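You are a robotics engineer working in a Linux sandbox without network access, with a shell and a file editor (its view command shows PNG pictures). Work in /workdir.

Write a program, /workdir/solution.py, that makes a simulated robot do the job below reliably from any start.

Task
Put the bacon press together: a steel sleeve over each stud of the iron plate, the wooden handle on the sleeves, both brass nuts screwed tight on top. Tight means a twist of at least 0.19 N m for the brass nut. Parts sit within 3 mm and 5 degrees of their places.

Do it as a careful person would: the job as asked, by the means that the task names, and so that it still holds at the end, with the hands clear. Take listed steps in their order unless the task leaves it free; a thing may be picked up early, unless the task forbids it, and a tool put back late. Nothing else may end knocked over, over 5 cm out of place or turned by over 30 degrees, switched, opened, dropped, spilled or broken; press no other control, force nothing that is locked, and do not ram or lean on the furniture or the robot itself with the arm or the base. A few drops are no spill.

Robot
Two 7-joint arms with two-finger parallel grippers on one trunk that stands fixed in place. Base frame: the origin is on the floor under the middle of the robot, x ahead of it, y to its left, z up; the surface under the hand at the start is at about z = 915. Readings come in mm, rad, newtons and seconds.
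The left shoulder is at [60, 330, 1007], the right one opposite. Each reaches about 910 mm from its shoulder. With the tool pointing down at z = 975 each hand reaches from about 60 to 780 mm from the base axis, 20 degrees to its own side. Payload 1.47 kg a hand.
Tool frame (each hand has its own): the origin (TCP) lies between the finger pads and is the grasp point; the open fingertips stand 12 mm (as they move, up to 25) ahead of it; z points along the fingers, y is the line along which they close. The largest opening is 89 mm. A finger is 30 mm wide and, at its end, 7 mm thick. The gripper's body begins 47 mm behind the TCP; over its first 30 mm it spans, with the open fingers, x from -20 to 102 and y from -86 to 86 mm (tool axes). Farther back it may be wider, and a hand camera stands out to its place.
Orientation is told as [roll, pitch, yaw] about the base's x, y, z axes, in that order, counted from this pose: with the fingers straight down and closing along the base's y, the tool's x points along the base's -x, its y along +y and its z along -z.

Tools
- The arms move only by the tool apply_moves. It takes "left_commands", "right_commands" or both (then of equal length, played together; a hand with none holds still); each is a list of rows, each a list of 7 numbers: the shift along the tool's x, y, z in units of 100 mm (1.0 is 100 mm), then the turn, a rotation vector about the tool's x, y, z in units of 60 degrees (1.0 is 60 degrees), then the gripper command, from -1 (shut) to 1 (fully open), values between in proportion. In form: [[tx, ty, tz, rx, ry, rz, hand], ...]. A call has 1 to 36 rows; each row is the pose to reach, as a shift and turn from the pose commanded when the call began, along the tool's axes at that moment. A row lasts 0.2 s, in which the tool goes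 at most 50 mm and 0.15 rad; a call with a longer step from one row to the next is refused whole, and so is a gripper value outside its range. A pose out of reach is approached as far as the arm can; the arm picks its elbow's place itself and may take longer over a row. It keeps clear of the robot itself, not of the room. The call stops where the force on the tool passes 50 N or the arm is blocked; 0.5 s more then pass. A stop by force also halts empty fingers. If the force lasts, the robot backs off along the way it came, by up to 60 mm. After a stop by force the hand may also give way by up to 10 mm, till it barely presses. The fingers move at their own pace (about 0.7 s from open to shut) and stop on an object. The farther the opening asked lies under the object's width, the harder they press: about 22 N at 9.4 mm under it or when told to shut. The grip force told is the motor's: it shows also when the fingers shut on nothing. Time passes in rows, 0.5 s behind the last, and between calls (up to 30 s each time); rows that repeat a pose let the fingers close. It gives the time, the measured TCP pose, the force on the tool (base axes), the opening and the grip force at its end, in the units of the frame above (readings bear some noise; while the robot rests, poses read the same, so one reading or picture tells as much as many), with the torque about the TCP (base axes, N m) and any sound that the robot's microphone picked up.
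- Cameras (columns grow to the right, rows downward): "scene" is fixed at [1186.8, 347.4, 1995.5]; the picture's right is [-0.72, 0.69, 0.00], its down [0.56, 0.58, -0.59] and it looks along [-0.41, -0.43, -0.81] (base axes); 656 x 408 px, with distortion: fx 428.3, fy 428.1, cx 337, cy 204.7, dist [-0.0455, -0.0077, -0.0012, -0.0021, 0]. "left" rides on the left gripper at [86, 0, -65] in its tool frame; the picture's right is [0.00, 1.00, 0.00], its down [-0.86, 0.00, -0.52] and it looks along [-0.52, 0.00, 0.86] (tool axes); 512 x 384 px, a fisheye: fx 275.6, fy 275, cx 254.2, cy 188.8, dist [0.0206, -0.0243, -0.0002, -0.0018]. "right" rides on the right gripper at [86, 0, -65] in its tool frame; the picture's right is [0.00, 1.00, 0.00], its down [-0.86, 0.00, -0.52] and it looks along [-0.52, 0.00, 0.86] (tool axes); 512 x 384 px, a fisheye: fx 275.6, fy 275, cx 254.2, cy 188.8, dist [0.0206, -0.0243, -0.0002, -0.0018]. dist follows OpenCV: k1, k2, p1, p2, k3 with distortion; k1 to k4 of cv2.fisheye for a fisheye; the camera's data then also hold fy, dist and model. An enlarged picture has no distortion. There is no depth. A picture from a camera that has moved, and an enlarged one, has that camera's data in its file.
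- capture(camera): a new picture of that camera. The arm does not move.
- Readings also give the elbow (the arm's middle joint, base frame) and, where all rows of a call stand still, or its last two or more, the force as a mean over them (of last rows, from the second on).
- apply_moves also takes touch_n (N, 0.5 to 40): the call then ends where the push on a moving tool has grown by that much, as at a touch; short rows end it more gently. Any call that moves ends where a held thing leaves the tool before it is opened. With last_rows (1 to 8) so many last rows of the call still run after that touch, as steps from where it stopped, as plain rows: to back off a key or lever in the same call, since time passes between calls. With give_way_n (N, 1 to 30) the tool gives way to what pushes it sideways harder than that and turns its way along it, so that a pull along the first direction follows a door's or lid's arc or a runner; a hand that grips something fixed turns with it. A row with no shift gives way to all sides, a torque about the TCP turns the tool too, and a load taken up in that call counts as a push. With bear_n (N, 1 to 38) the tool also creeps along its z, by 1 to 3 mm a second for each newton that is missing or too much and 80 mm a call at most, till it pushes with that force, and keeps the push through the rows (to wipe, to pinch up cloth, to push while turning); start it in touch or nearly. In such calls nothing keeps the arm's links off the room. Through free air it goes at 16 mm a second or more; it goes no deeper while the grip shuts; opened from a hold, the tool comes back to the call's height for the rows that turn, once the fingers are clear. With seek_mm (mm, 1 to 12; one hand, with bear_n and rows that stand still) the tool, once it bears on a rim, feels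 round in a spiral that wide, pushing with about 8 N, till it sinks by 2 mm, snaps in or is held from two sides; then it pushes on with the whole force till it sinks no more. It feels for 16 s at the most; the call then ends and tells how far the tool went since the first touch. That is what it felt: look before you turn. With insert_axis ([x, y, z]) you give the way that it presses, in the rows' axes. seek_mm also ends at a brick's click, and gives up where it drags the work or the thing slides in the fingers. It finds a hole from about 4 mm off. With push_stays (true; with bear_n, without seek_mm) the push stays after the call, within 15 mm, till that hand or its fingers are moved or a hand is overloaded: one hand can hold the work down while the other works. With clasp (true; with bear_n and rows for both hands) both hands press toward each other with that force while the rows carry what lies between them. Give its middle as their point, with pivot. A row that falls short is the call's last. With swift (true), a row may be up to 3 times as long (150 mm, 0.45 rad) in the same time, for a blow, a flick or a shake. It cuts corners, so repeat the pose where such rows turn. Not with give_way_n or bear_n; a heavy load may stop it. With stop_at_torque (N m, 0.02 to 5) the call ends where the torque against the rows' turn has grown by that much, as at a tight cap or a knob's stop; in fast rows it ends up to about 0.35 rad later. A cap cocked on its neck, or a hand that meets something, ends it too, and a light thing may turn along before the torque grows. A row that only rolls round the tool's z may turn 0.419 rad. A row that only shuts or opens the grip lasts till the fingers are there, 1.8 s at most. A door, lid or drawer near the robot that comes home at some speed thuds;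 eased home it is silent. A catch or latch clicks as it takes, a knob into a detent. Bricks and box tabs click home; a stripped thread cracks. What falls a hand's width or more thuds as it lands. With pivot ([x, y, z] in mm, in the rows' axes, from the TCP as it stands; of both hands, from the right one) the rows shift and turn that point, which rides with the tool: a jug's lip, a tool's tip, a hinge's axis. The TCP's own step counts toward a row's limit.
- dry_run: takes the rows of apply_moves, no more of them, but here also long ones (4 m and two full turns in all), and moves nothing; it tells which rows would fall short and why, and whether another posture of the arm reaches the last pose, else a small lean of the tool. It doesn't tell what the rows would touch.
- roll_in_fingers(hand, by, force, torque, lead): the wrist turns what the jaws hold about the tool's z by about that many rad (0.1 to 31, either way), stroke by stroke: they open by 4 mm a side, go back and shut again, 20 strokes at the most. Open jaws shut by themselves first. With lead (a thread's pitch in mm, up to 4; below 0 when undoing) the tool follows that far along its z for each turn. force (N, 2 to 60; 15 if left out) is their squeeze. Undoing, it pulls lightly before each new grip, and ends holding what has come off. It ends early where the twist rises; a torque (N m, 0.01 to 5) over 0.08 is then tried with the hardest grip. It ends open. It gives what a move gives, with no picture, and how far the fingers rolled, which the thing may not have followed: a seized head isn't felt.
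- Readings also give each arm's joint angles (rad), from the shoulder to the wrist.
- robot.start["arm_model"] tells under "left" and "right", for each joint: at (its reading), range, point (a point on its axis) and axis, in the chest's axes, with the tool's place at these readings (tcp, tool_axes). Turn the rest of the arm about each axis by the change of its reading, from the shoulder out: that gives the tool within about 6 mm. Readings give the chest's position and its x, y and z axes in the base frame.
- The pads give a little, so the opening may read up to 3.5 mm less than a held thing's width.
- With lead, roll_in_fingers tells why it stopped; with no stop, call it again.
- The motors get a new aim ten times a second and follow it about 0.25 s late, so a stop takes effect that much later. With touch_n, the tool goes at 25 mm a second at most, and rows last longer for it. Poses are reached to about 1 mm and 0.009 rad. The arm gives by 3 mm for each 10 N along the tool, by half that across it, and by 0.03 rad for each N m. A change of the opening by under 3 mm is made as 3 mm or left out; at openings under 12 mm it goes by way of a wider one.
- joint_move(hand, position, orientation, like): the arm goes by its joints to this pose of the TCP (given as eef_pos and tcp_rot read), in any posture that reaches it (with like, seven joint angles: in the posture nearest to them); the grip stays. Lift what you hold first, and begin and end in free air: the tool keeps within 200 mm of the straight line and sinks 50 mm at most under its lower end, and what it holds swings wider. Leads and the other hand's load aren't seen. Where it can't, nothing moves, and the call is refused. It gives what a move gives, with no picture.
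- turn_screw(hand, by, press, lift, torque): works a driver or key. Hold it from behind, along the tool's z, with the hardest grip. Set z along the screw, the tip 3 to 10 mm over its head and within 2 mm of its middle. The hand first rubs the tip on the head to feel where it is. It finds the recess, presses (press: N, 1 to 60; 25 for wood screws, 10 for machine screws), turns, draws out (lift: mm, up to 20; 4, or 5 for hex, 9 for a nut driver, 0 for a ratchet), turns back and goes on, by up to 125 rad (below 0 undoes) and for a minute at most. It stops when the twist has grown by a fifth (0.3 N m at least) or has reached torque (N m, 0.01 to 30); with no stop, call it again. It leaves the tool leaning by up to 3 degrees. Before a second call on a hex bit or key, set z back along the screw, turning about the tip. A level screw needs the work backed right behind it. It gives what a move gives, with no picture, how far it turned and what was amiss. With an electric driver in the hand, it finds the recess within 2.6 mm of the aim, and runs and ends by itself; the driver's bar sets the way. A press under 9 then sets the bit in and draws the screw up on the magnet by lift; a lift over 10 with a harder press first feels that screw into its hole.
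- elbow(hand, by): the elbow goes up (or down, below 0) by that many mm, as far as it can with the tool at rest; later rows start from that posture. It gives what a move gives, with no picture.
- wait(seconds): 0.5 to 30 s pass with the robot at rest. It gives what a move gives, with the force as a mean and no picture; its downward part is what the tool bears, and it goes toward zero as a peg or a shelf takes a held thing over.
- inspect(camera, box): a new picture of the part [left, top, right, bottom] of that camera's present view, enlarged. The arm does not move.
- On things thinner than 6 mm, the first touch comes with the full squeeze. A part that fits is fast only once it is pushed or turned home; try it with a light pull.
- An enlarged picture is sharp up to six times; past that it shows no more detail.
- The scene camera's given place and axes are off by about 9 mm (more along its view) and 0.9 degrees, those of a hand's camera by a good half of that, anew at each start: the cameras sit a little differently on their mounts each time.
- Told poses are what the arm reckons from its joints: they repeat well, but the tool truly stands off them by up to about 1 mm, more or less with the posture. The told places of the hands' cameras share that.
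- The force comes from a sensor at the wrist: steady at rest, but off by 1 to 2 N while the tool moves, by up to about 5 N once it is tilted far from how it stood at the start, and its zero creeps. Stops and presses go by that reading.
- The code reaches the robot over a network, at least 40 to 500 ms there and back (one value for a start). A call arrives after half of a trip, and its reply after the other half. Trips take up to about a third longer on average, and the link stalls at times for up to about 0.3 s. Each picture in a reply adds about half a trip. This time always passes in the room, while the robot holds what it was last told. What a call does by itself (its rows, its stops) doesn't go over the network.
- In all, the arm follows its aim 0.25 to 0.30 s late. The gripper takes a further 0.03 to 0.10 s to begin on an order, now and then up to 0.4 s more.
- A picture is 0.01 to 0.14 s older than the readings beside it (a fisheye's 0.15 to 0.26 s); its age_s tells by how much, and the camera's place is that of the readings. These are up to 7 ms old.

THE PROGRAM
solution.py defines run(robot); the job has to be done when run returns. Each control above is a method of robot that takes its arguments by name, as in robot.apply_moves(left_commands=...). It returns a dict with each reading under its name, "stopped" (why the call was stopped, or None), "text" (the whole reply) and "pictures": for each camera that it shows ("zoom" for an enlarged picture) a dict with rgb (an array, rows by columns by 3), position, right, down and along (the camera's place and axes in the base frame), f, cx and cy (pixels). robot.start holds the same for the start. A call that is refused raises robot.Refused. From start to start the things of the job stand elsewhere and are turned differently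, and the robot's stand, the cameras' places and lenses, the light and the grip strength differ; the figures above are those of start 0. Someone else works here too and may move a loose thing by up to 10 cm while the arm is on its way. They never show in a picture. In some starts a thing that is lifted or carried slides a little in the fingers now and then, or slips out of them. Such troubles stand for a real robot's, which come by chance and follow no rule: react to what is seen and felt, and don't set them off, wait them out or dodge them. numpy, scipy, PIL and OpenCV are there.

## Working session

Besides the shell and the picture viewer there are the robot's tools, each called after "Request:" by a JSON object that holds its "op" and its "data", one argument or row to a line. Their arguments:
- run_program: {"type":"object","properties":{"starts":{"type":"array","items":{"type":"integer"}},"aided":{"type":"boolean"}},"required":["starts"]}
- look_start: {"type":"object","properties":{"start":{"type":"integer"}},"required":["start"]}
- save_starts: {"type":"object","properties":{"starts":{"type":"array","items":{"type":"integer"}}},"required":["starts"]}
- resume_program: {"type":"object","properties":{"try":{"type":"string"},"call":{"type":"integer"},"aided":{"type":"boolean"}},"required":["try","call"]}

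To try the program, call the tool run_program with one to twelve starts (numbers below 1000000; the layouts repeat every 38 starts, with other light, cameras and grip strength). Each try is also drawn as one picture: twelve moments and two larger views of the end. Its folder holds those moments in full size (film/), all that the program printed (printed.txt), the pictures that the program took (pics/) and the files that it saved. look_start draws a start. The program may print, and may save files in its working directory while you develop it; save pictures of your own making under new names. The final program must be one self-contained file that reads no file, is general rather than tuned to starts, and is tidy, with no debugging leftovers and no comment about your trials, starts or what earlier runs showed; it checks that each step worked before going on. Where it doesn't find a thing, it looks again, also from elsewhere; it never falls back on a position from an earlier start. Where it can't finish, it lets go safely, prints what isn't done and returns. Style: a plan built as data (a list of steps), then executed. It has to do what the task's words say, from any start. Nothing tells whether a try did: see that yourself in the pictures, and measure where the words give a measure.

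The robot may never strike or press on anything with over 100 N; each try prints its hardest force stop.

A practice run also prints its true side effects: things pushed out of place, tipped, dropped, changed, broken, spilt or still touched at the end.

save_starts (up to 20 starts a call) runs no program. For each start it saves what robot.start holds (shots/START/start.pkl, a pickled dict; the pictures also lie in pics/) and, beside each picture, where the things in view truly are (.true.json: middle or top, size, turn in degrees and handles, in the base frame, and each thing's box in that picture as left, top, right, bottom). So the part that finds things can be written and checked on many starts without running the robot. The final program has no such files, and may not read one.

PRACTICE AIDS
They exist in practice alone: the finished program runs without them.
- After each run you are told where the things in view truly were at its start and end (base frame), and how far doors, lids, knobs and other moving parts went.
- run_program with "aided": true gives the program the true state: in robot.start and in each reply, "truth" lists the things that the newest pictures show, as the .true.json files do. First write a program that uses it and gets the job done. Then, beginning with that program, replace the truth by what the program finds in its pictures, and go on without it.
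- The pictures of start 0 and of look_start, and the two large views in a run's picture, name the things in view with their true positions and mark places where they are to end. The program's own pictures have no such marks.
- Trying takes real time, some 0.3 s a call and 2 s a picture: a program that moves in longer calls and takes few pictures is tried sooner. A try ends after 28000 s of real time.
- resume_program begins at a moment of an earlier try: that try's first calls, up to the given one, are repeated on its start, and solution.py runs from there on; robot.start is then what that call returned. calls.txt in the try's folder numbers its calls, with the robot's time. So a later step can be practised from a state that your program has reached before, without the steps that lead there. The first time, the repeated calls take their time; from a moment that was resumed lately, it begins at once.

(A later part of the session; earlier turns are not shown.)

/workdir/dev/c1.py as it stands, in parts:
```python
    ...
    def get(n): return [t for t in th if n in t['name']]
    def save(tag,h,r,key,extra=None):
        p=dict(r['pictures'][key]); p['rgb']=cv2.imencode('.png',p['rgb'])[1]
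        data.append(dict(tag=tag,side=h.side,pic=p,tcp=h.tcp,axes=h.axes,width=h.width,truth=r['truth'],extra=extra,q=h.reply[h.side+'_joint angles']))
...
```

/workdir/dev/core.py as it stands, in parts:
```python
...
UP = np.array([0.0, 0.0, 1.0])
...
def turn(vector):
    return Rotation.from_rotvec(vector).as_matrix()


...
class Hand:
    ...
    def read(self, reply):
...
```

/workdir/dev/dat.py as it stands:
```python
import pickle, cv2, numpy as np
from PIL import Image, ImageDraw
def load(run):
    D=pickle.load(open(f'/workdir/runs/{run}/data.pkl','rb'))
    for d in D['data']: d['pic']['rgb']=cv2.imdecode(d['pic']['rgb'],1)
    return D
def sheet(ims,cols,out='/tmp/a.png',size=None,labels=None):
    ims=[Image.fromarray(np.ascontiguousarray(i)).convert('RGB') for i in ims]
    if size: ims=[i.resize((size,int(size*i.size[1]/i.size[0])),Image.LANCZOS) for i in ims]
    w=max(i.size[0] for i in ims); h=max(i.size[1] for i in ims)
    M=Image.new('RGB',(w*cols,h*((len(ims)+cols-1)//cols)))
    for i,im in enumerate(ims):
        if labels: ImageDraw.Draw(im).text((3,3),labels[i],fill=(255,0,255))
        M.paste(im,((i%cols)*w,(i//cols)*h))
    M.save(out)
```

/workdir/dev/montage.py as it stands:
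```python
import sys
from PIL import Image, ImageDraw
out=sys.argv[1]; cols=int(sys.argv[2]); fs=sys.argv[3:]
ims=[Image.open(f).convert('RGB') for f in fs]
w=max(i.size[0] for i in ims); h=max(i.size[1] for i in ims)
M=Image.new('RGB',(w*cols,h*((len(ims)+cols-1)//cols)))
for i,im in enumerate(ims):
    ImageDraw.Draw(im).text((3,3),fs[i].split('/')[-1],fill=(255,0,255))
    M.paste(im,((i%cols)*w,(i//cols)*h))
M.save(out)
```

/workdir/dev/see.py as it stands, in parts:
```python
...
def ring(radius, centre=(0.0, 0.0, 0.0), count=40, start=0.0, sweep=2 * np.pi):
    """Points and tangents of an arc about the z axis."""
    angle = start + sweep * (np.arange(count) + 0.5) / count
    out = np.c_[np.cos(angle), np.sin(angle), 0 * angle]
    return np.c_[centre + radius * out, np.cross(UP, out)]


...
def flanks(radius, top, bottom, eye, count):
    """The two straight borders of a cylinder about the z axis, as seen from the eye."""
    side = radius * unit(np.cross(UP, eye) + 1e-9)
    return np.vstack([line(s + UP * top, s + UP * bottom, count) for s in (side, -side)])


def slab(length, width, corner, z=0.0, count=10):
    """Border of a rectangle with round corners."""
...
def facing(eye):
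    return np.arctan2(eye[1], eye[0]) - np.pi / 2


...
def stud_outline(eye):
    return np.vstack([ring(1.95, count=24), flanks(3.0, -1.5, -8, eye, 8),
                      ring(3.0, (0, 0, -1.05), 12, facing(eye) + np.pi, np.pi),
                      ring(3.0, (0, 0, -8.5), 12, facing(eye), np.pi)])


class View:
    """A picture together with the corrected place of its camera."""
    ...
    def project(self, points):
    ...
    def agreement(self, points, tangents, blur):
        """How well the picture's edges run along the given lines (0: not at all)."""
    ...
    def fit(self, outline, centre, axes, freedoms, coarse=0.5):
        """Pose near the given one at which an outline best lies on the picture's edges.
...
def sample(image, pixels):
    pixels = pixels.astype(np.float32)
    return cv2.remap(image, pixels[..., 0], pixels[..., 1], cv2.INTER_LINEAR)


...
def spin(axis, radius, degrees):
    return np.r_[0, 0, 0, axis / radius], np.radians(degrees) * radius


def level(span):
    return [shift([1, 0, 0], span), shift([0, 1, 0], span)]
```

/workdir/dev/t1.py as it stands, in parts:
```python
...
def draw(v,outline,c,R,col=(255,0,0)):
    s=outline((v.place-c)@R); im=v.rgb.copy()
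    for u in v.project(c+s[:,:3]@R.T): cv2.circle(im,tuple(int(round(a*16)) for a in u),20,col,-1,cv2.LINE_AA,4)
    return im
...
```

View /tmp/a.png

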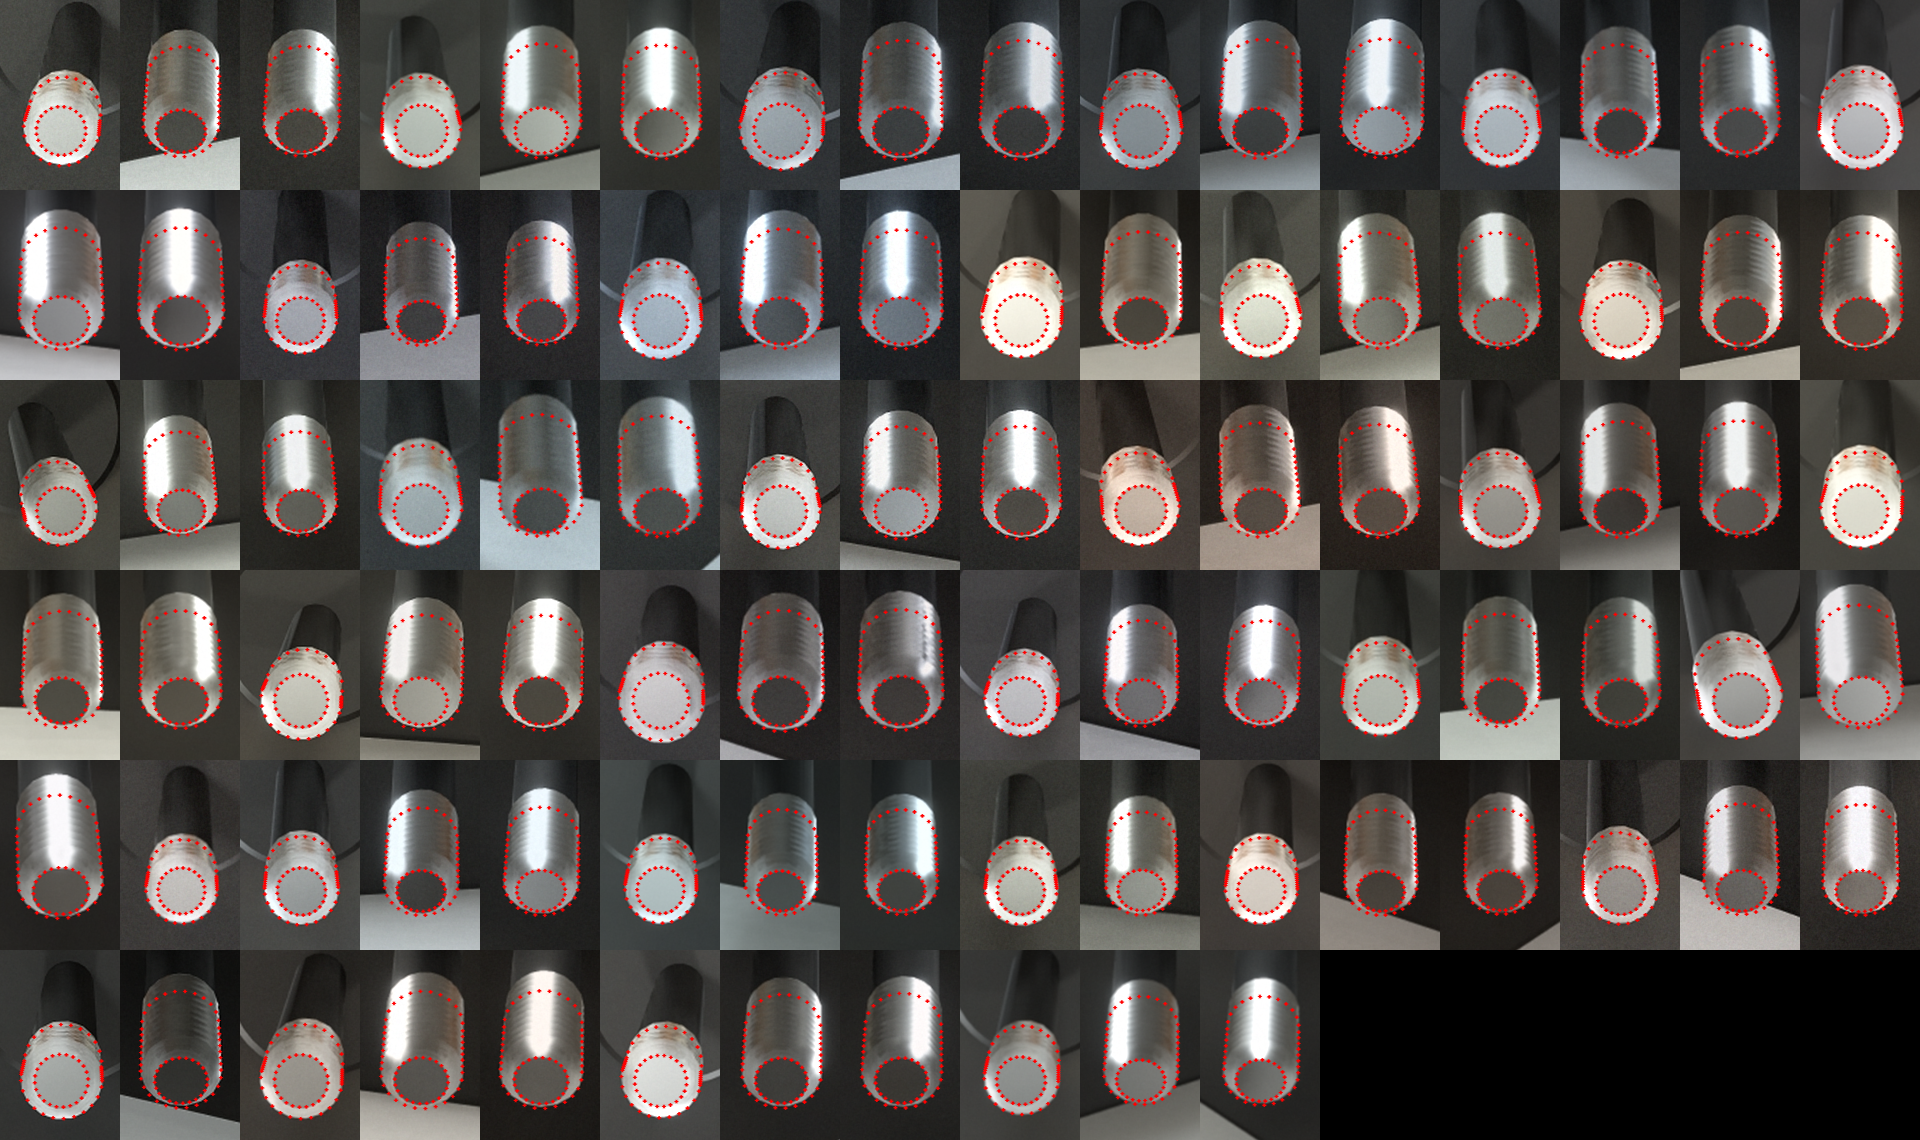

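```bash
cd /workdir/dev && cat > t3.py <<'E'
from t1 import *
ims=[]
xs=np.arange(220,840,1.5); ys=np.arange(-480,480,1.5)
G=np.stack(np.broadcast_arrays(xs[:,None],ys[None],930.0),-1)
for run in ['015_start2','015_start5','016_start8','016_start12','016_start17','016_start24']:
    D=load(run)
    for d in D['data']:
        if d['tag']=='surveyA':
            v=View(d['pic']); ims.append(sample(v.rgb,v.project(G)))
sheet(ims,3,'/tmp/a.png')
E
python t3.py; python - <<'E'
from PIL import Image
im=Image.open('/workdir/runs/005_start0/pics/041_left.png'); im.resize((1024,768),Image.LANCZOS).save('/tmp/b.png')
E
```

```text
(no output)
```

View /tmp/a.png

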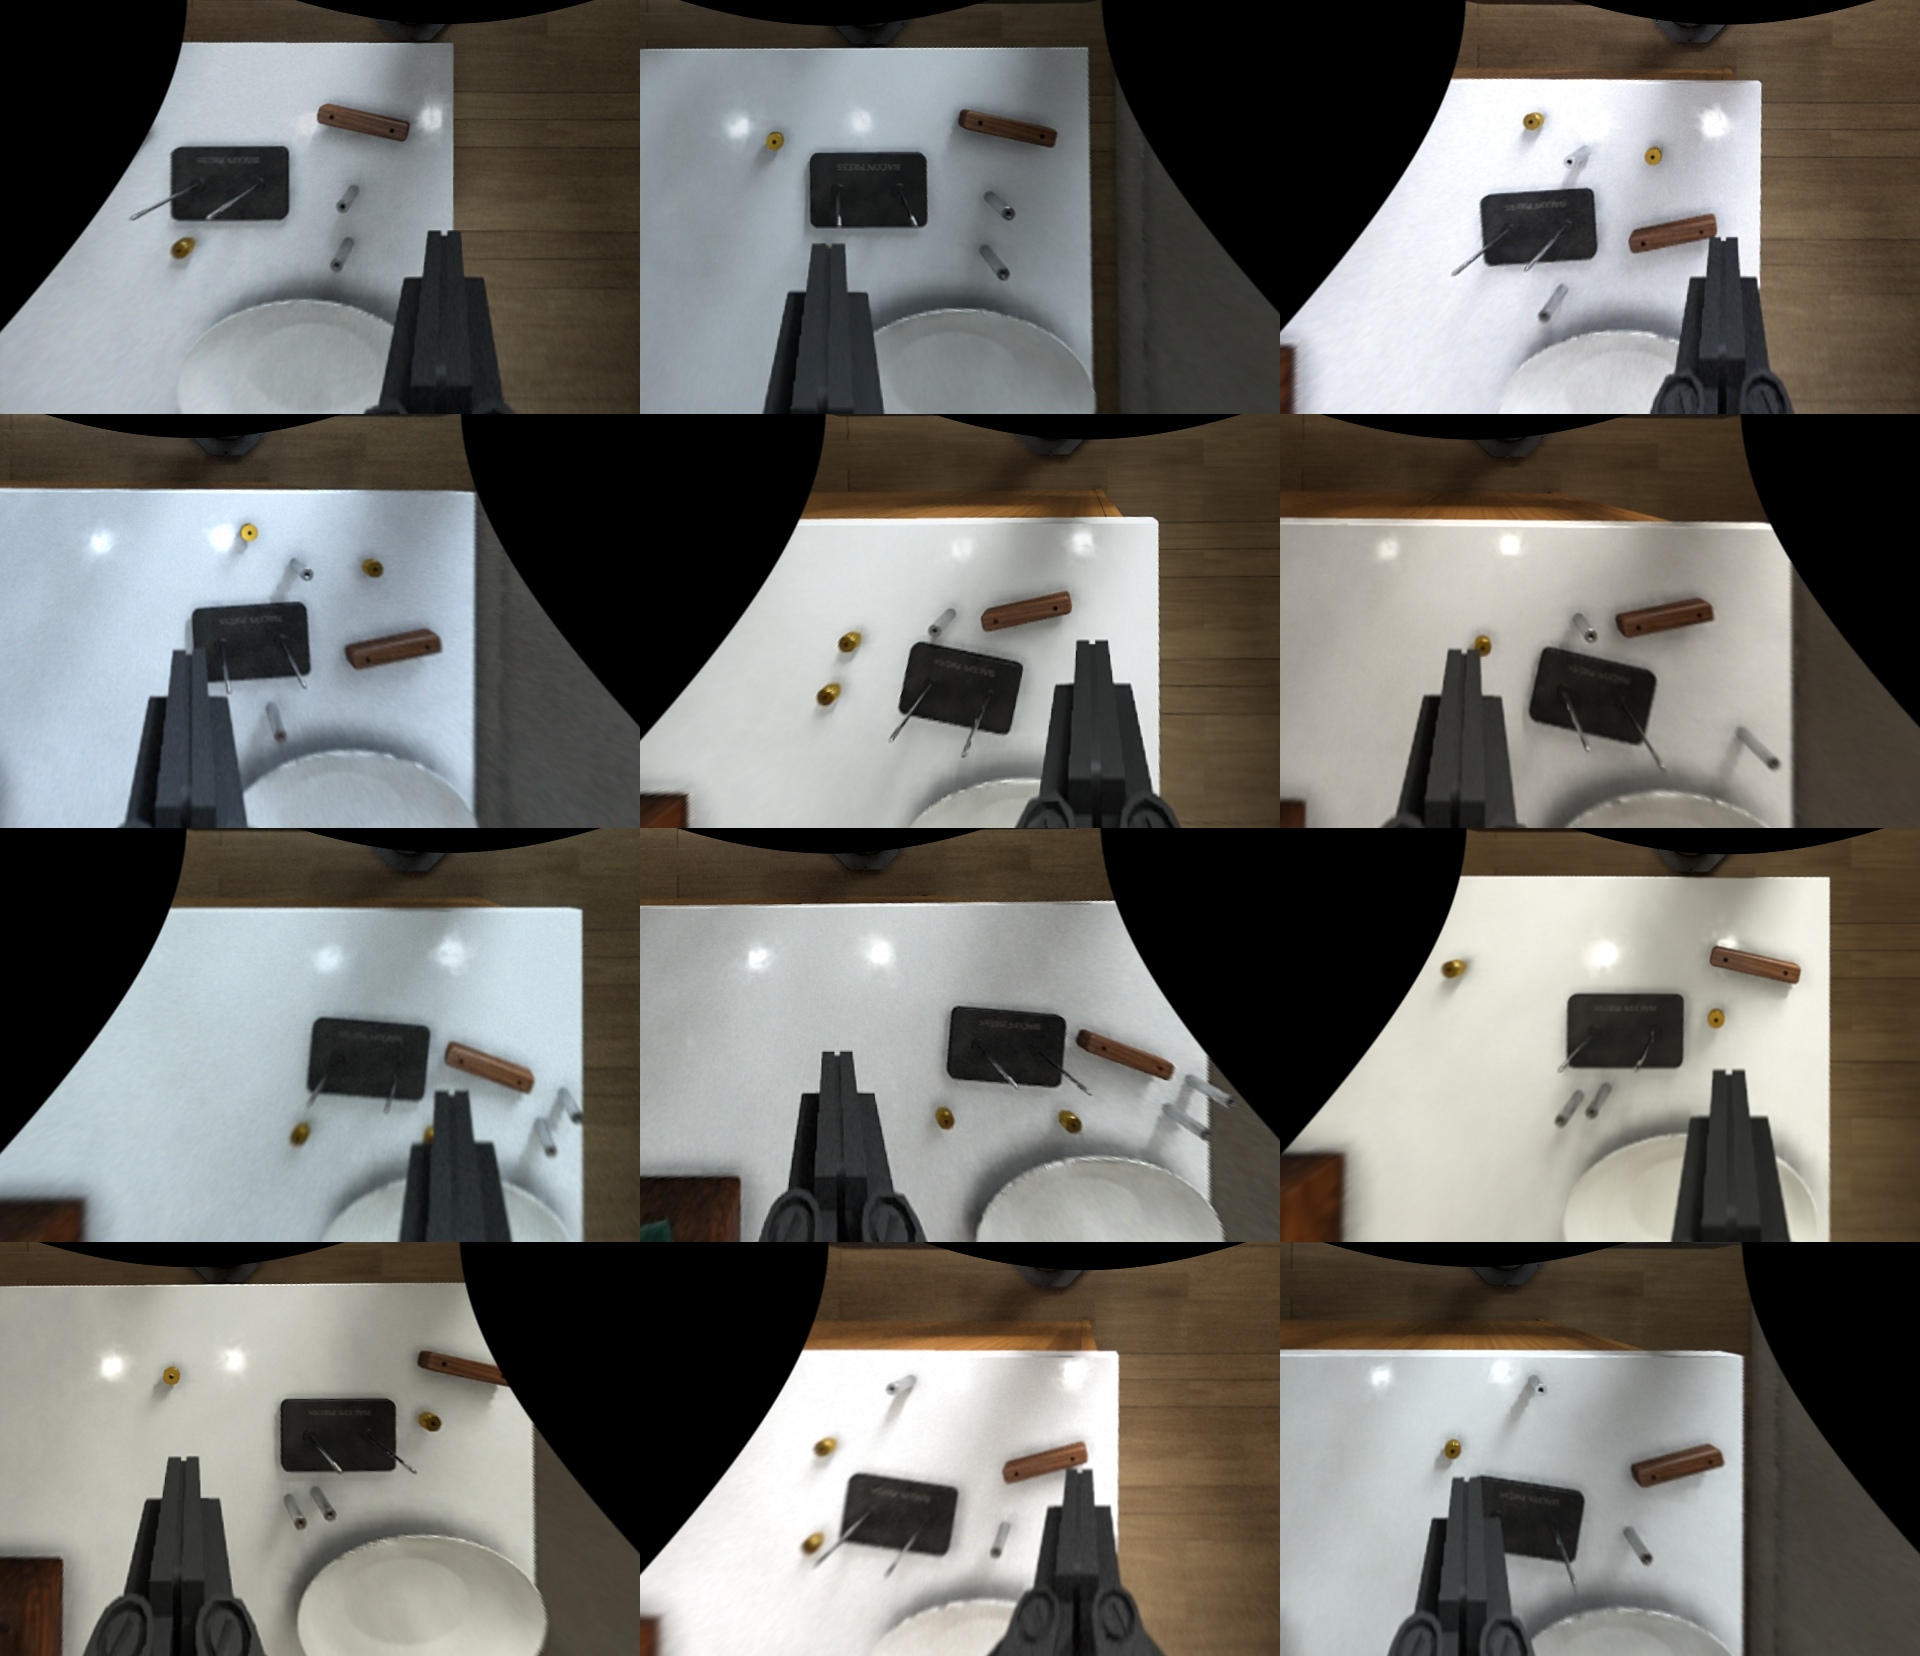

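View /tmp/b.png

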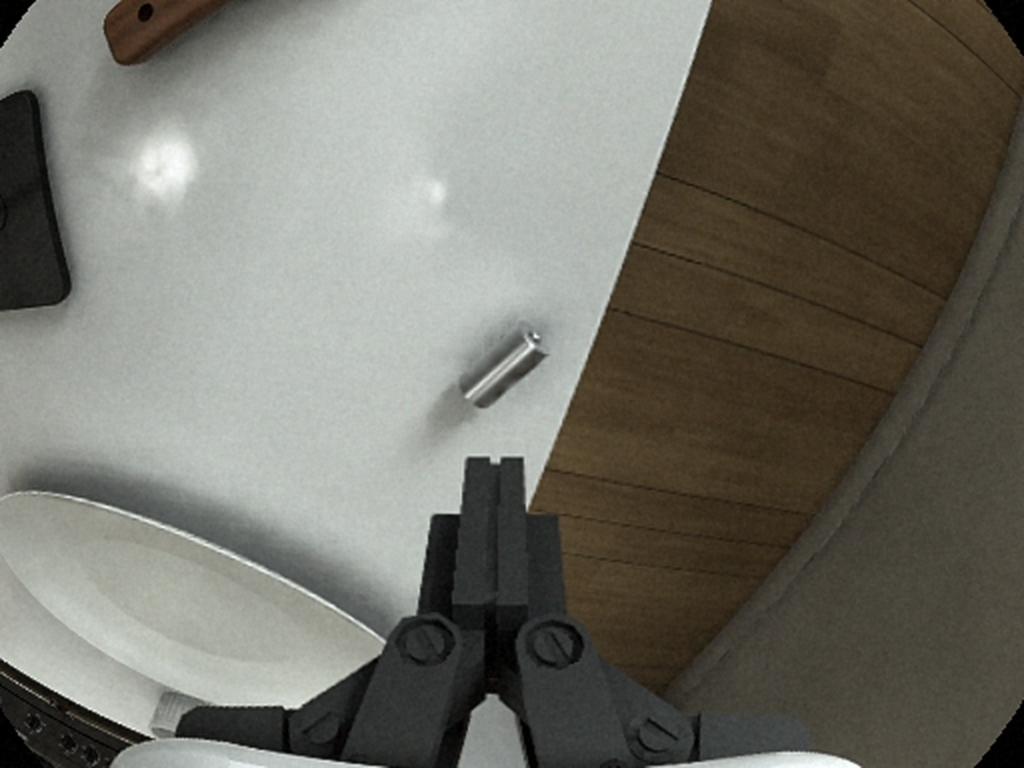

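```bash
cd /workdir/dev && cat > t4.py <<'E'
from t1 import *
cal=pickle.load(open('/tmp/cal.pkl','rb'))
xs=np.arange(220,840,2.); ys=np.arange(-480,480,2.)
G=np.stack(np.broadcast_arrays(xs[:,None],ys[None],930.0),-1)
st={}
for run in sorted(glob.glob('/workdir/runs/01[56]*')):
    run=os.path.basename(run); D=load(run)
    T=None
    for d in D['data']:
        if d['tag']=='surveyA':
            v=View(d['pic'],cal[run,d['side']][0][:6]); im=sample(v.rgb,v.project(G)).astype(np.float32)
            core=im[70:170,140:340].reshape(-1,3); white=np.median(core[core.sum(1)>=np.median(core.sum(1))],0)
            for t in d['truth']:
                c=np.array(t['centre'],float); n=t['name']
                a=np.radians(t['yaw']); u=np.array([np.cos(a),np.sin(a),0]); w=np.cross(UP,u)
                if 'plate' in n: P=[c+u*i+w*j for i in(-70,0,70) for j in(-35,35)]; z=924
                elif 'handle' in n: P=[c+u*i+w*j for i in(-25,0,25) for j in(-5,5)]; z=933
                elif 'nut' in n: P=[c+u*i+w*j for i in(-5,5) for j in(-5,5)]; z=930
                else: continue
                P=np.array(P); P[:,2]=z
                if c[0]>560 and abs(abs(c[1])-200)<70: continue
                px=sample(v.rgb,v.project(P[None]))[0].astype(float)
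                if px.sum(1).min()==0: continue
                L=np.median(np.log((px+8)/(white+8)),0)
                st.setdefault(n,[]).append([L.mean(),L[0]-L[2],L[1]-L[2]])
for n,a in st.items(): print(n,len(a)); print(np.percentile(a,[0,5,50,95,100],axis=0).round(2).T)
E
python t4.py
```

```text
cast iron press plate 32
[[-1.81 -1.8  -1.65 -1.42 -1.37]
 [-0.03  0.01  0.09  0.14  0.2 ]
 [-0.03 -0.    0.05  0.08  0.14]]
wooden press handle 28
[[-1.54 -1.48 -1.33 -1.09 -1.06]
 [ 0.51  0.53  0.73  0.87  0.89]
 [ 0.2   0.22  0.34  0.42  0.45]]
brass nut 49
[[-1.69 -1.63 -1.11 -0.34 -0.08]
 [ 0.46  0.72  1.2   1.41  1.62]
 [ 0.32  0.51  0.92  1.09  1.23]]
```

```bash
cd /workdir/dev && cat > v2.py <<'E'
from dat import *
import glob,os
ims=[]
for run in sorted(glob.glob('/workdir/runs/01[56]*'))[:8]:
    D=load(os.path.basename(run))
    ims+=[d['pic']['rgb'] for d in D['data'] if 'handle' in d['tag']]
sheet(ims,4,'/tmp/a.png',size=460)
E
python v2.py; ls ../runs/008_start10/pics ../runs/008_start10/film; cat ../runs/009_start10/calls.txt | tail -30 | cut -c1-200
```

```text
../runs/008_start10/film:
00_0s.png
01_14s.png
02_20s.png
03_51s.png
04_58s.png
05_74s.png
06_82s.png
07_95s.png
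08_103s.png
09_117s.png
10_124s.png
11_146s.png

../runs/008_start10/pics:
000_left.json
000_left.png
000_right.json
000_right.png
000_scene.json
000_scene.png
008_zoom.json
008_zoom.png
013_zoom.json
013_zoom.png
018_zoom.json
018_zoom.png
029_zoom.json
029_zoom.png
034_zoom.json
034_zoom.png
038_zoom.json
038_zoom.png
049_zoom.json
049_zoom.png
051_left.json
051_left.png
055_left.json
055_left.png
056_zoom.json
056_zoom.png
060_zoom.json
060_zoom.png
064_left.json
064_left.png
072_zoom.json
072_zoom.png
077_zoom.json
077_zoom.png
079_zoom.json
079_zoom.png
082_zoom.json
082_zoom.png
45 96.1 s inspect
46 98.2 s apply_moves
47 103.0 s apply_moves
48 103.2 s inspect
49 104.6 s apply_moves
50 106.3 s apply_moves
51 107.8 s apply_moves
52 107.9 s capture
53 111.3 s apply_moves
54 114.5 s apply_moves
55 116.3 s apply_moves
56 117.4 s apply_moves
57 119.3 s apply_moves
58 119.4 s inspect
59 122.1 s apply_moves
60 124.5 s apply_moves
61 125.6 s apply_moves
62 125.7 s inspect
63 128.4 s apply_moves
64 128.5 s inspect
65 131.1 s apply_moves
66 131.2 s inspect
67 171.1 s roll_in_fingers
68 171.3 s inspect
69 221.2 s roll_in_fingers
70 221.3 s inspect
71 262.1 s roll_in_fingers
72 262.3 s inspect
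73 285.9 s roll_in_fingers
74 286.0 s inspect
```

View /tmp/a.png

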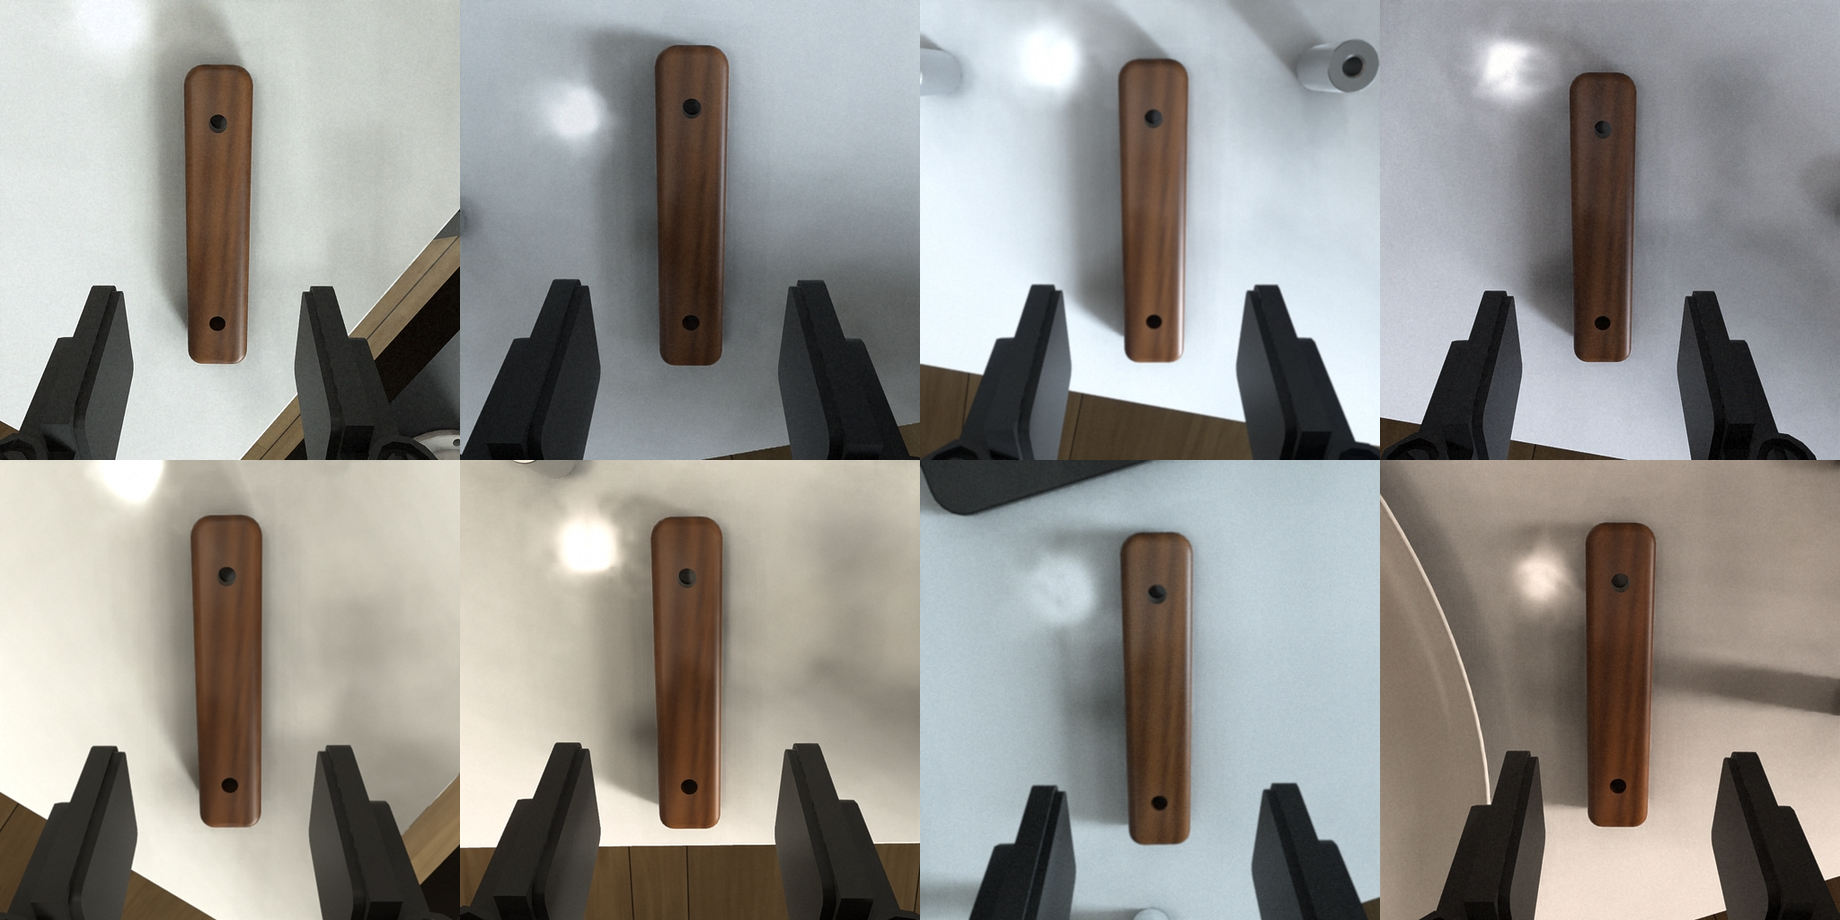

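```bash
cd /workdir/dev && cat >> see.py <<'E'


def contour(border, height, fillet, eye):
    """Silhouette of a prism with round edges that hangs below the given border."""
    out = np.cross(border[:, 3:], UP)
    sight = eye - border[:, :3]
    slant = np.arctan2((sight * out).sum(1), sight[:, 2])
    depth = np.where(slant > 0, height - fillet, fillet) + fillet * np.sin(slant)
    return np.c_[border[:, :3] + out * fillet * (np.cos(slant) - 1)[:, None] - UP * depth[:, None], border[:, 3:]]
E
cat > t5.py <<'E'
from t1 import *
cal=pickle.load(open('/tmp/cal.pkl','rb'))
H=[];P=[];S=[]
for run in sorted(glob.glob('/workdir/runs/01[56]*')):
    run=os.path.basename(run); D=load(run)
    for d in D['data']:
        v=View(d['pic'],cal[run,d['side']][0][:6])
        for t in d['truth']:
            R=turn(UP*np.radians(t['yaw'])); c=np.array(t['centre'],float)
            if 'handle' in d['tag'] and 'handle' in t['name']: H.append((v,np.r_[c[:2],933],R))
            if d['tag']=='plate' and 'plate' in t['name']: P.append((v,np.r_[c[:2],923],R))
        if d['tag']=='stud': S.append((v,d['extra'],np.eye(3)))
def opt(mk,x0,data,fr,coarse):
    x=np.array(x0,float)
    for it in range(2):
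        poses=[v.fit(mk(x),c,R,fr,coarse) for v,c,R in data]
        def f(x):
            s=0
            for (v,_,_),(c,R,_) in zip(data,poses):
                o=mk(x)((v.place-c)@R); s-=v.agreement((c+o[:,:3]@R.T)[None],(o[:,3:]@R.T)[None],1.2)[0]
            return s/len(data)
        r=minimize(f,x,method='Nelder-Mead',options=dict(initial_simplex=x+np.vstack([0*x,0.6*np.eye(len(x))]),xatol=.02,fatol=1e-3)); x=r.x
        print(x.round(2),r.fun,min(p[2] for p in poses))
    return x,poses
mh=lambda x:lambda eye:np.vstack([contour(slab(x[0],x[1],x[2]),18,x[3],eye),ring(x[4],(x[5],0,0),24),ring(x[4],(-x[5],0,0),24)])
x,ps=opt(mh,[134,28,8,4,3.6,44],H,level(5)+[spin(UP,60,3)],1.0)
ims=[draw(v,mh(x),c,R)[:,150:380] for (v,_,_),(c,R,_) in zip(H,ps)][:8]
sheet(ims,8,'/tmp/a.png')
mp=lambda x:lambda eye:contour(slab(x[0],x[1],x[2]),8,x[3],eye)
x,ps=opt(mp,[172,108,12,1],P,level(5)+[spin(UP,90,2)],1.0)
ms=lambda x:lambda eye:np.vstack([ring(x[0],count=24),flanks(x[1],-2,-9.5,eye,8),ring(x[1],(0,0,-x[2]),12,facing(eye)+np.pi,np.pi),ring(x[1],(0,0,-x[3]),12,facing(eye),np.pi)])
x,ps=opt(ms,[1.95,3,1.6,10.3],S[::2],level(4),0.3)
E
python t5.py
```

```text
Traceback (most recent call last):
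  File "/workdir/dev/t5.py", line 9, in <module>
    R=turn(UP*np.radians(t['yaw'])); c=np.array(t['centre'],float)
                         ~^^^^^^^
KeyError: 'yaw'
```

View /tmp/a.png

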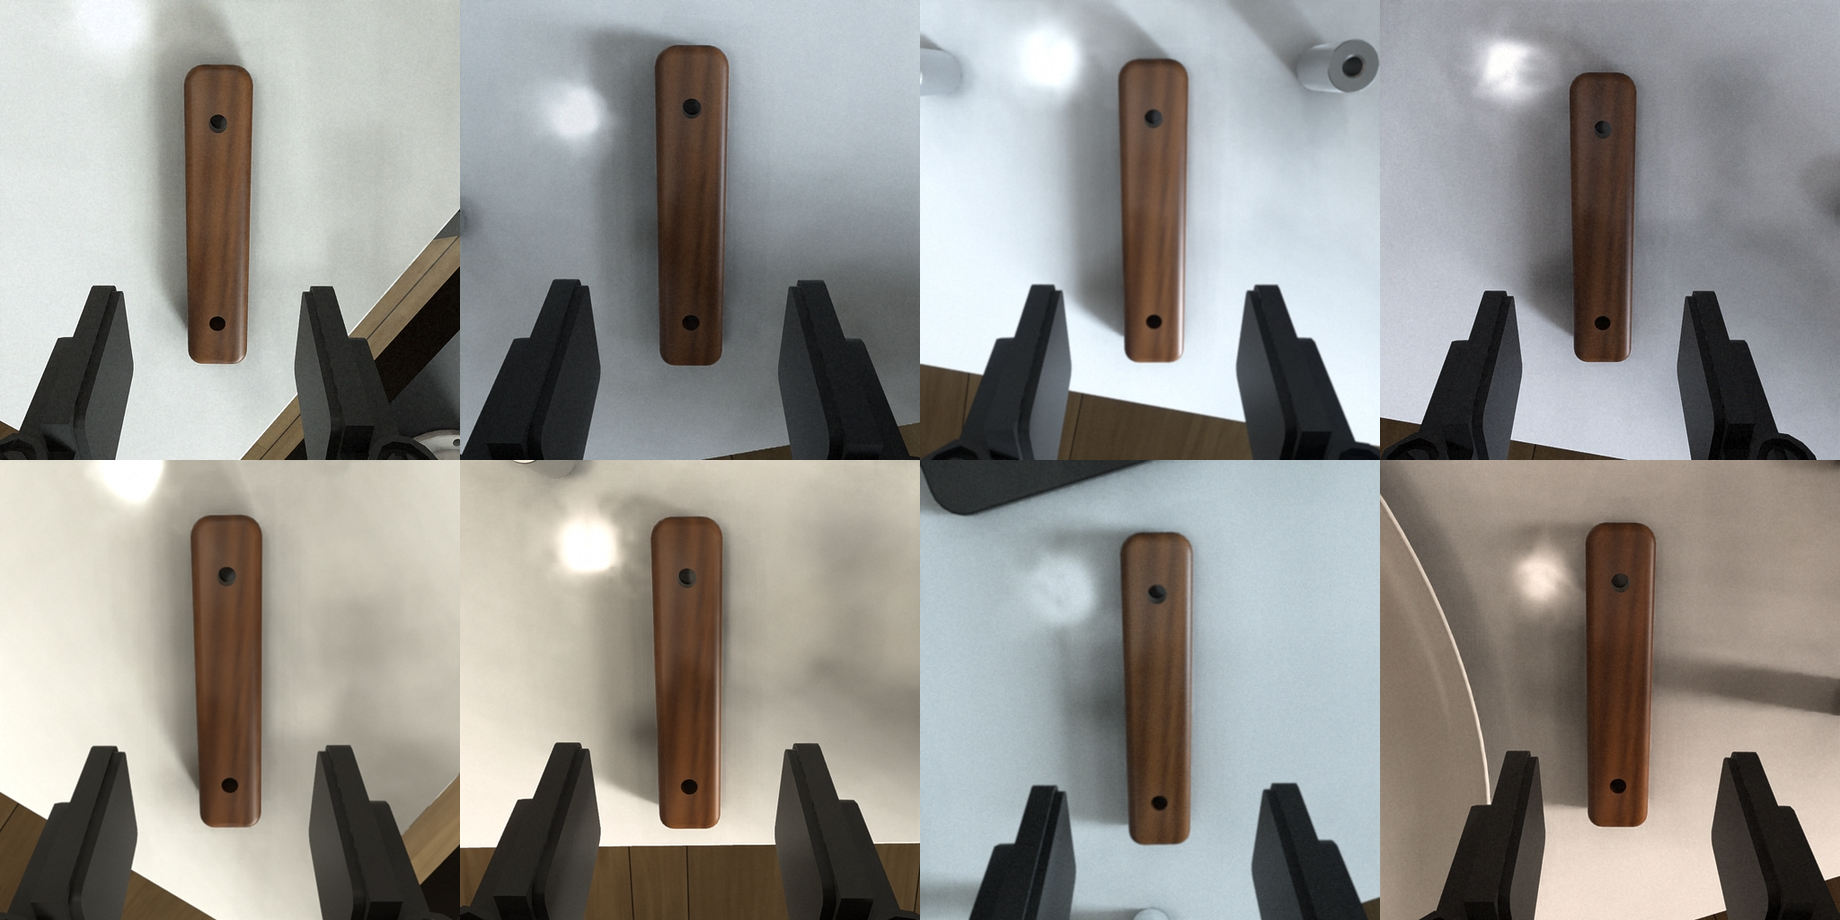

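```bash
cd /workdir/dev && sed -i "s/R=turn(UP\*np.radians(t\['yaw'\])); c=/if 'yaw' not in t: continue\n            R=turn(UP*np.radians(t['yaw'])); c=/" t5.py && python t5.py
```

```text
[134.74  28.44   9.02   2.25   3.41  45.11] -1.8953039919698658 1.2868199818096582
[135.46  28.42   8.89   2.21   3.55  45.1 ] -2.073102605090677 1.7997376747705747
[176.35 110.68  13.8    2.89] -2.2927676368796814 1.3521863057636705
[177.07 111.01  13.65   3.54] -2.5516941364136456 2.305316941621842
[ 1.96  3.04  1.54 11.65] -1.9304064392086828 1.288886674810465
[ 1.96  3.04  1.53 11.64] -1.9442934096870312 1.6134244877879684
```

```bash
cd /workdir/dev && cat > t6.py <<'E'
from t1 import *
import json,collections
sz=collections.defaultdict(collections.Counter)
for f in glob.glob('/workdir/shots/*/pics/*scene.true.json'):
    T=json.load(open(f)); T=T if isinstance(T,list) else T.get('things',T)
    for t in T: sz[t['name']][tuple(t.get('size',[]))]+=1
for k,v in sz.items(): print(k,v.most_common(8))
cal=pickle.load(open('/tmp/cal.pkl','rb'))
for run in sorted(glob.glob('/workdir/runs/01[56]*')):
    run=os.path.basename(run); D=load(run); txt=run
    for d in D['data']:
        v=View(d['pic'],cal[run,d['side']][0][:6])
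        for t in d['truth']:
            if 'yaw' not in t: continue
            R=turn(UP*np.radians(t['yaw'])); c=np.array(t['centre'],float)
            if 'handle' in d['tag'] and 'handle' in t['name']:
                c[2]=933; q=[v.fit(lambda e:ring(3.55),c+s*45*R[:,0],R,level(5),0.6) for s in(1,-1)]
                txt+=' holes %.2f (%.1f %.1f)'%(np.linalg.norm(q[0][0]-q[1][0]),q[0][2],q[1][2])
            if d['tag']=='plate' and 'plate' in t['name']:
                c[2]=992; q=[v.fit(stud_outline,c+s*45*R[:,0],R,level(4),0.6) for s in(1,-1)]
                txt+=' studs %.2f (%.1f %.1f)'%(np.linalg.norm(q[0][0]-q[1][0]),q[0][2],q[1][2])
    print(txt)
E
sed -i 's/flanks(3.0, -1.5, -8, eye, 8)/flanks(3.0, -2, -11, eye, 8)/; s/(0, 0, -1.05), 12/(0, 0, -1.5), 12/; s/(0, 0, -8.5), 12/(0, 0, -11.7), 12/' see.py; python t6.py
```

```text
cast iron press plate [((172.0, 108.0, 77.0), 28)]
steel sleeve [((18.0, 18.0, 36.0), 56)]
wooden press handle [((134.0, 28.0, 18.0), 28)]
brass nut [((26.0, 26.0, 15.0), 56)]
015_start0 holes 90.25 (1.8 2.4) studs 90.80 (1.5 1.4) studs 89.43 (1.4 1.0)
015_start2 holes 90.33 (1.8 2.1) studs 90.66 (1.0 1.1) studs 89.82 (1.4 1.0)
015_start4 holes 90.33 (1.9 2.5) studs 90.15 (0.9 1.3) studs 89.98 (1.4 1.3)
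015_start5 holes 90.60 (1.3 2.3) studs 90.21 (1.1 1.3) studs 89.87 (1.3 0.9)
016_start1 holes 90.65 (1.7 2.5) studs 90.30 (0.8 1.5) studs 90.76 (1.4 0.9)
016_start11 holes 89.95 (1.4 2.5) studs 90.57 (1.2 1.2) studs 90.39 (1.1 1.0)
016_start12 holes 90.05 (1.6 2.2) studs 89.57 (1.1 1.4) studs 90.01 (1.4 1.0)
016_start15 holes 89.92 (1.3 2.2) studs 90.78 (1.1 1.2) studs 89.93 (1.3 0.7)
016_start17 holes 89.37 (1.8 2.5) studs 88.47 (1.0 1.6) studs 90.20 (1.5 1.1)
016_start18 holes 90.43 (1.7 2.3) studs 89.68 (1.0 1.1) studs 90.24 (1.3 0.9)
016_start21 holes 89.51 (2.0 2.7) studs 89.37 (1.0 1.2) studs 90.91 (1.2 0.9)
016_start24 holes 89.44 (1.6 2.4) studs 90.12 (0.8 1.2) studs 90.38 (1.3 0.9)
016_start6 holes 89.31 (2.1 2.5) studs 89.45 (0.8 1.5) studs 90.21 (1.0 0.9)
016_start7 holes 89.74 (1.5 2.5) studs 90.12 (0.8 1.3) studs 89.77 (1.2 1.2)
016_start8 holes 90.56 (1.7 2.5) studs 89.90 (1.2 1.3) studs 89.78 (1.3 1.1)
016_start9 holes 90.32 (1.5 2.3) studs 90.34 (1.5 1.0) studs 88.88 (1.3 0.8)
```

```bash
cd /workdir/dev && cat > t7.py <<'E'
exec(open('t5.py').read().split("mh=lambda")[0])
mp=lambda x:lambda eye:contour(slab(x[0],x[1],x[2],x[3]),8+x[3],1.0,eye)
x,ps=opt(mp,[175,110,13,0],P,level(5)+[spin(UP,90,2)],1.0)
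mp2=lambda x:lambda eye:contour(slab(x[0],x[1],x[2],x[3]),8+x[3],2.0,eye)
x,ps=opt(mp2,[175,110,13,0],P,level(5)+[spin(UP,90,2)],1.0)
sheet([draw(v,mp2(x),c,R) for (v,_,_),(c,R,_) in zip(P,ps)][:6],3,'/tmp/a.png')
E
python t7.py
```

```text
[177.56 111.06  14.08  -1.51] -2.4637025959413767 2.100577016742792
[178.27 111.51  14.07  -2.43] -2.532019021727376 2.3120289697056693
[177.35 111.    13.76  -0.94] -2.5114060039452624 2.092221254622598
[177.96 111.43  13.75  -1.69] -2.5503134878369966 2.333294318717685
```

View /tmp/a.png

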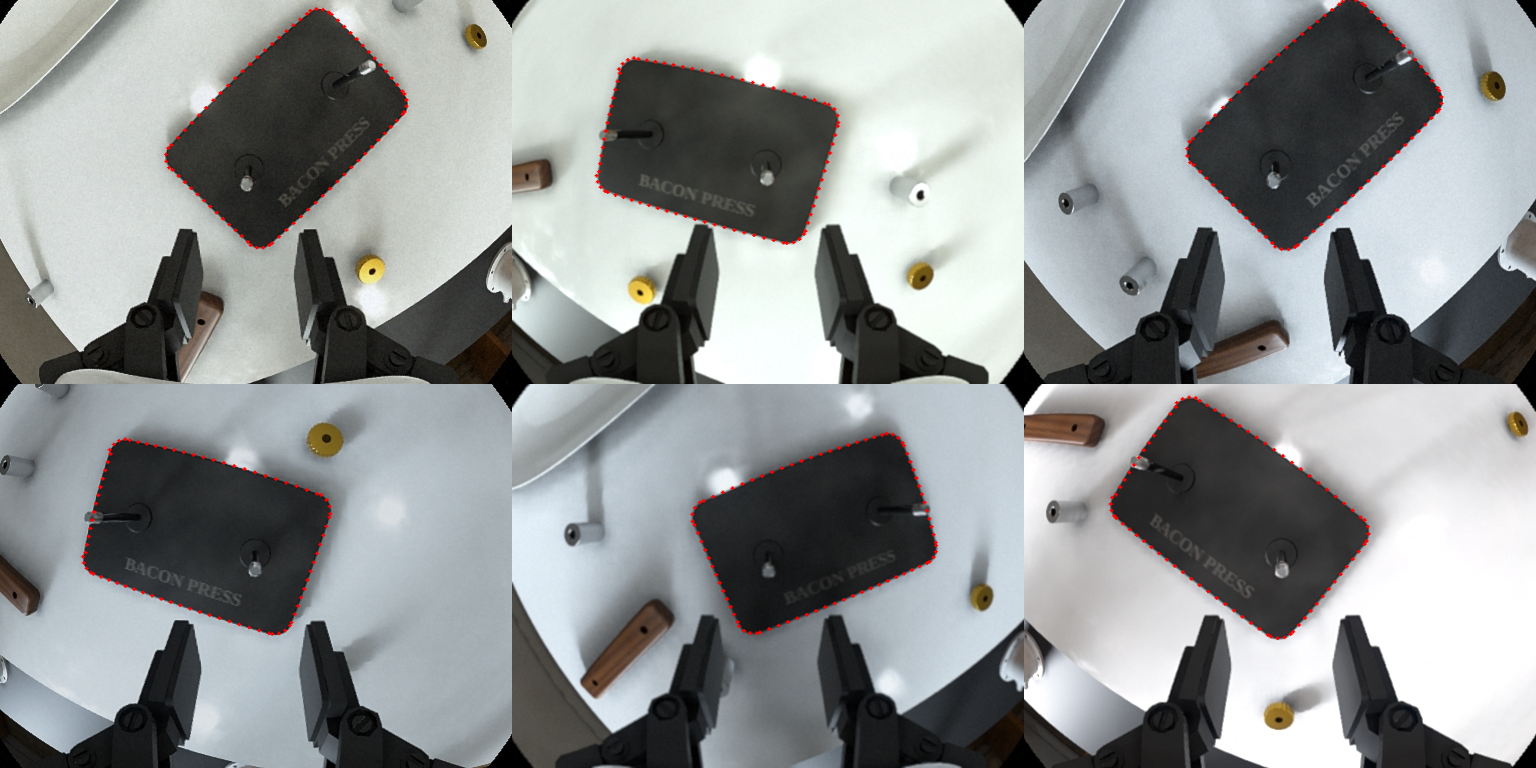

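```bash
cd /workdir && python dev/montage.py /tmp/b.png 3 runs/008_start10/film/0[3-8]*.png; python - <<'E'
import pickle
s=pickle.load(open('/workdir/shots/0/start.pkl','rb'))
print(s.keys()); print(s['arm_model']['left'])
E
```

```text
dict_keys(['stopped', 'text', 't', 'left_eef_pos', 'left_tcp_rot', 'left_ft_force', 'left_torque', 'left_grip_width', 'left_finger_force', 'left_joint angles', 'left_elbow', 'right_eef_pos', 'right_tcp_rot', 'right_ft_force', 'right_torque', 'right_grip_width', 'right_finger_force', 'right_joint angles', 'right_elbow', 'chest position', 'chest axes', 'pictures', 'arm_model'])
{'at': [1.27165, -0.4297, -0.50615, 1.62909, -0.21537, 1.88688, -2.40297], 'range': [[-3.05433, 3.05433], [-2.02458, 2.05949], [-3.05433, 3.05433], [-0.05236, 3.15905], [-3.05433, 3.05433], [-1.65806, 3.10669], [-3.05433, 3.05433]], 'point': [[60.0, 330.0, 0.0], [60.0, 330.0, 0.0], [24.0, 446.7, 266.4], [60.6, 414.3, 285.5], [295.2, 223.4, 463.9], [295.2, 223.4, 463.9], [351.6, 172.4, 366.9]], 'axis': [[0.0, 0.0, -1.0], [0.9556, 0.2947, 0.0], [0.1228, -0.3981, -0.9091], [0.7059, 0.6789, -0.202], [-0.7035, 0.6391, -0.3108], [0.6721, 0.7405, 0.0013], [-0.0008, -0.0009, 1.0]], 'slides': [False, False, False, False, False, False, False], 'tcp': [351.7, 172.5, 217.1], 'tool_axes': [[-1.0, -0.0016, -0.0008], [-0.0016, 1.0, 0.0009], [0.0008, 0.0009, -1.0]]}
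```

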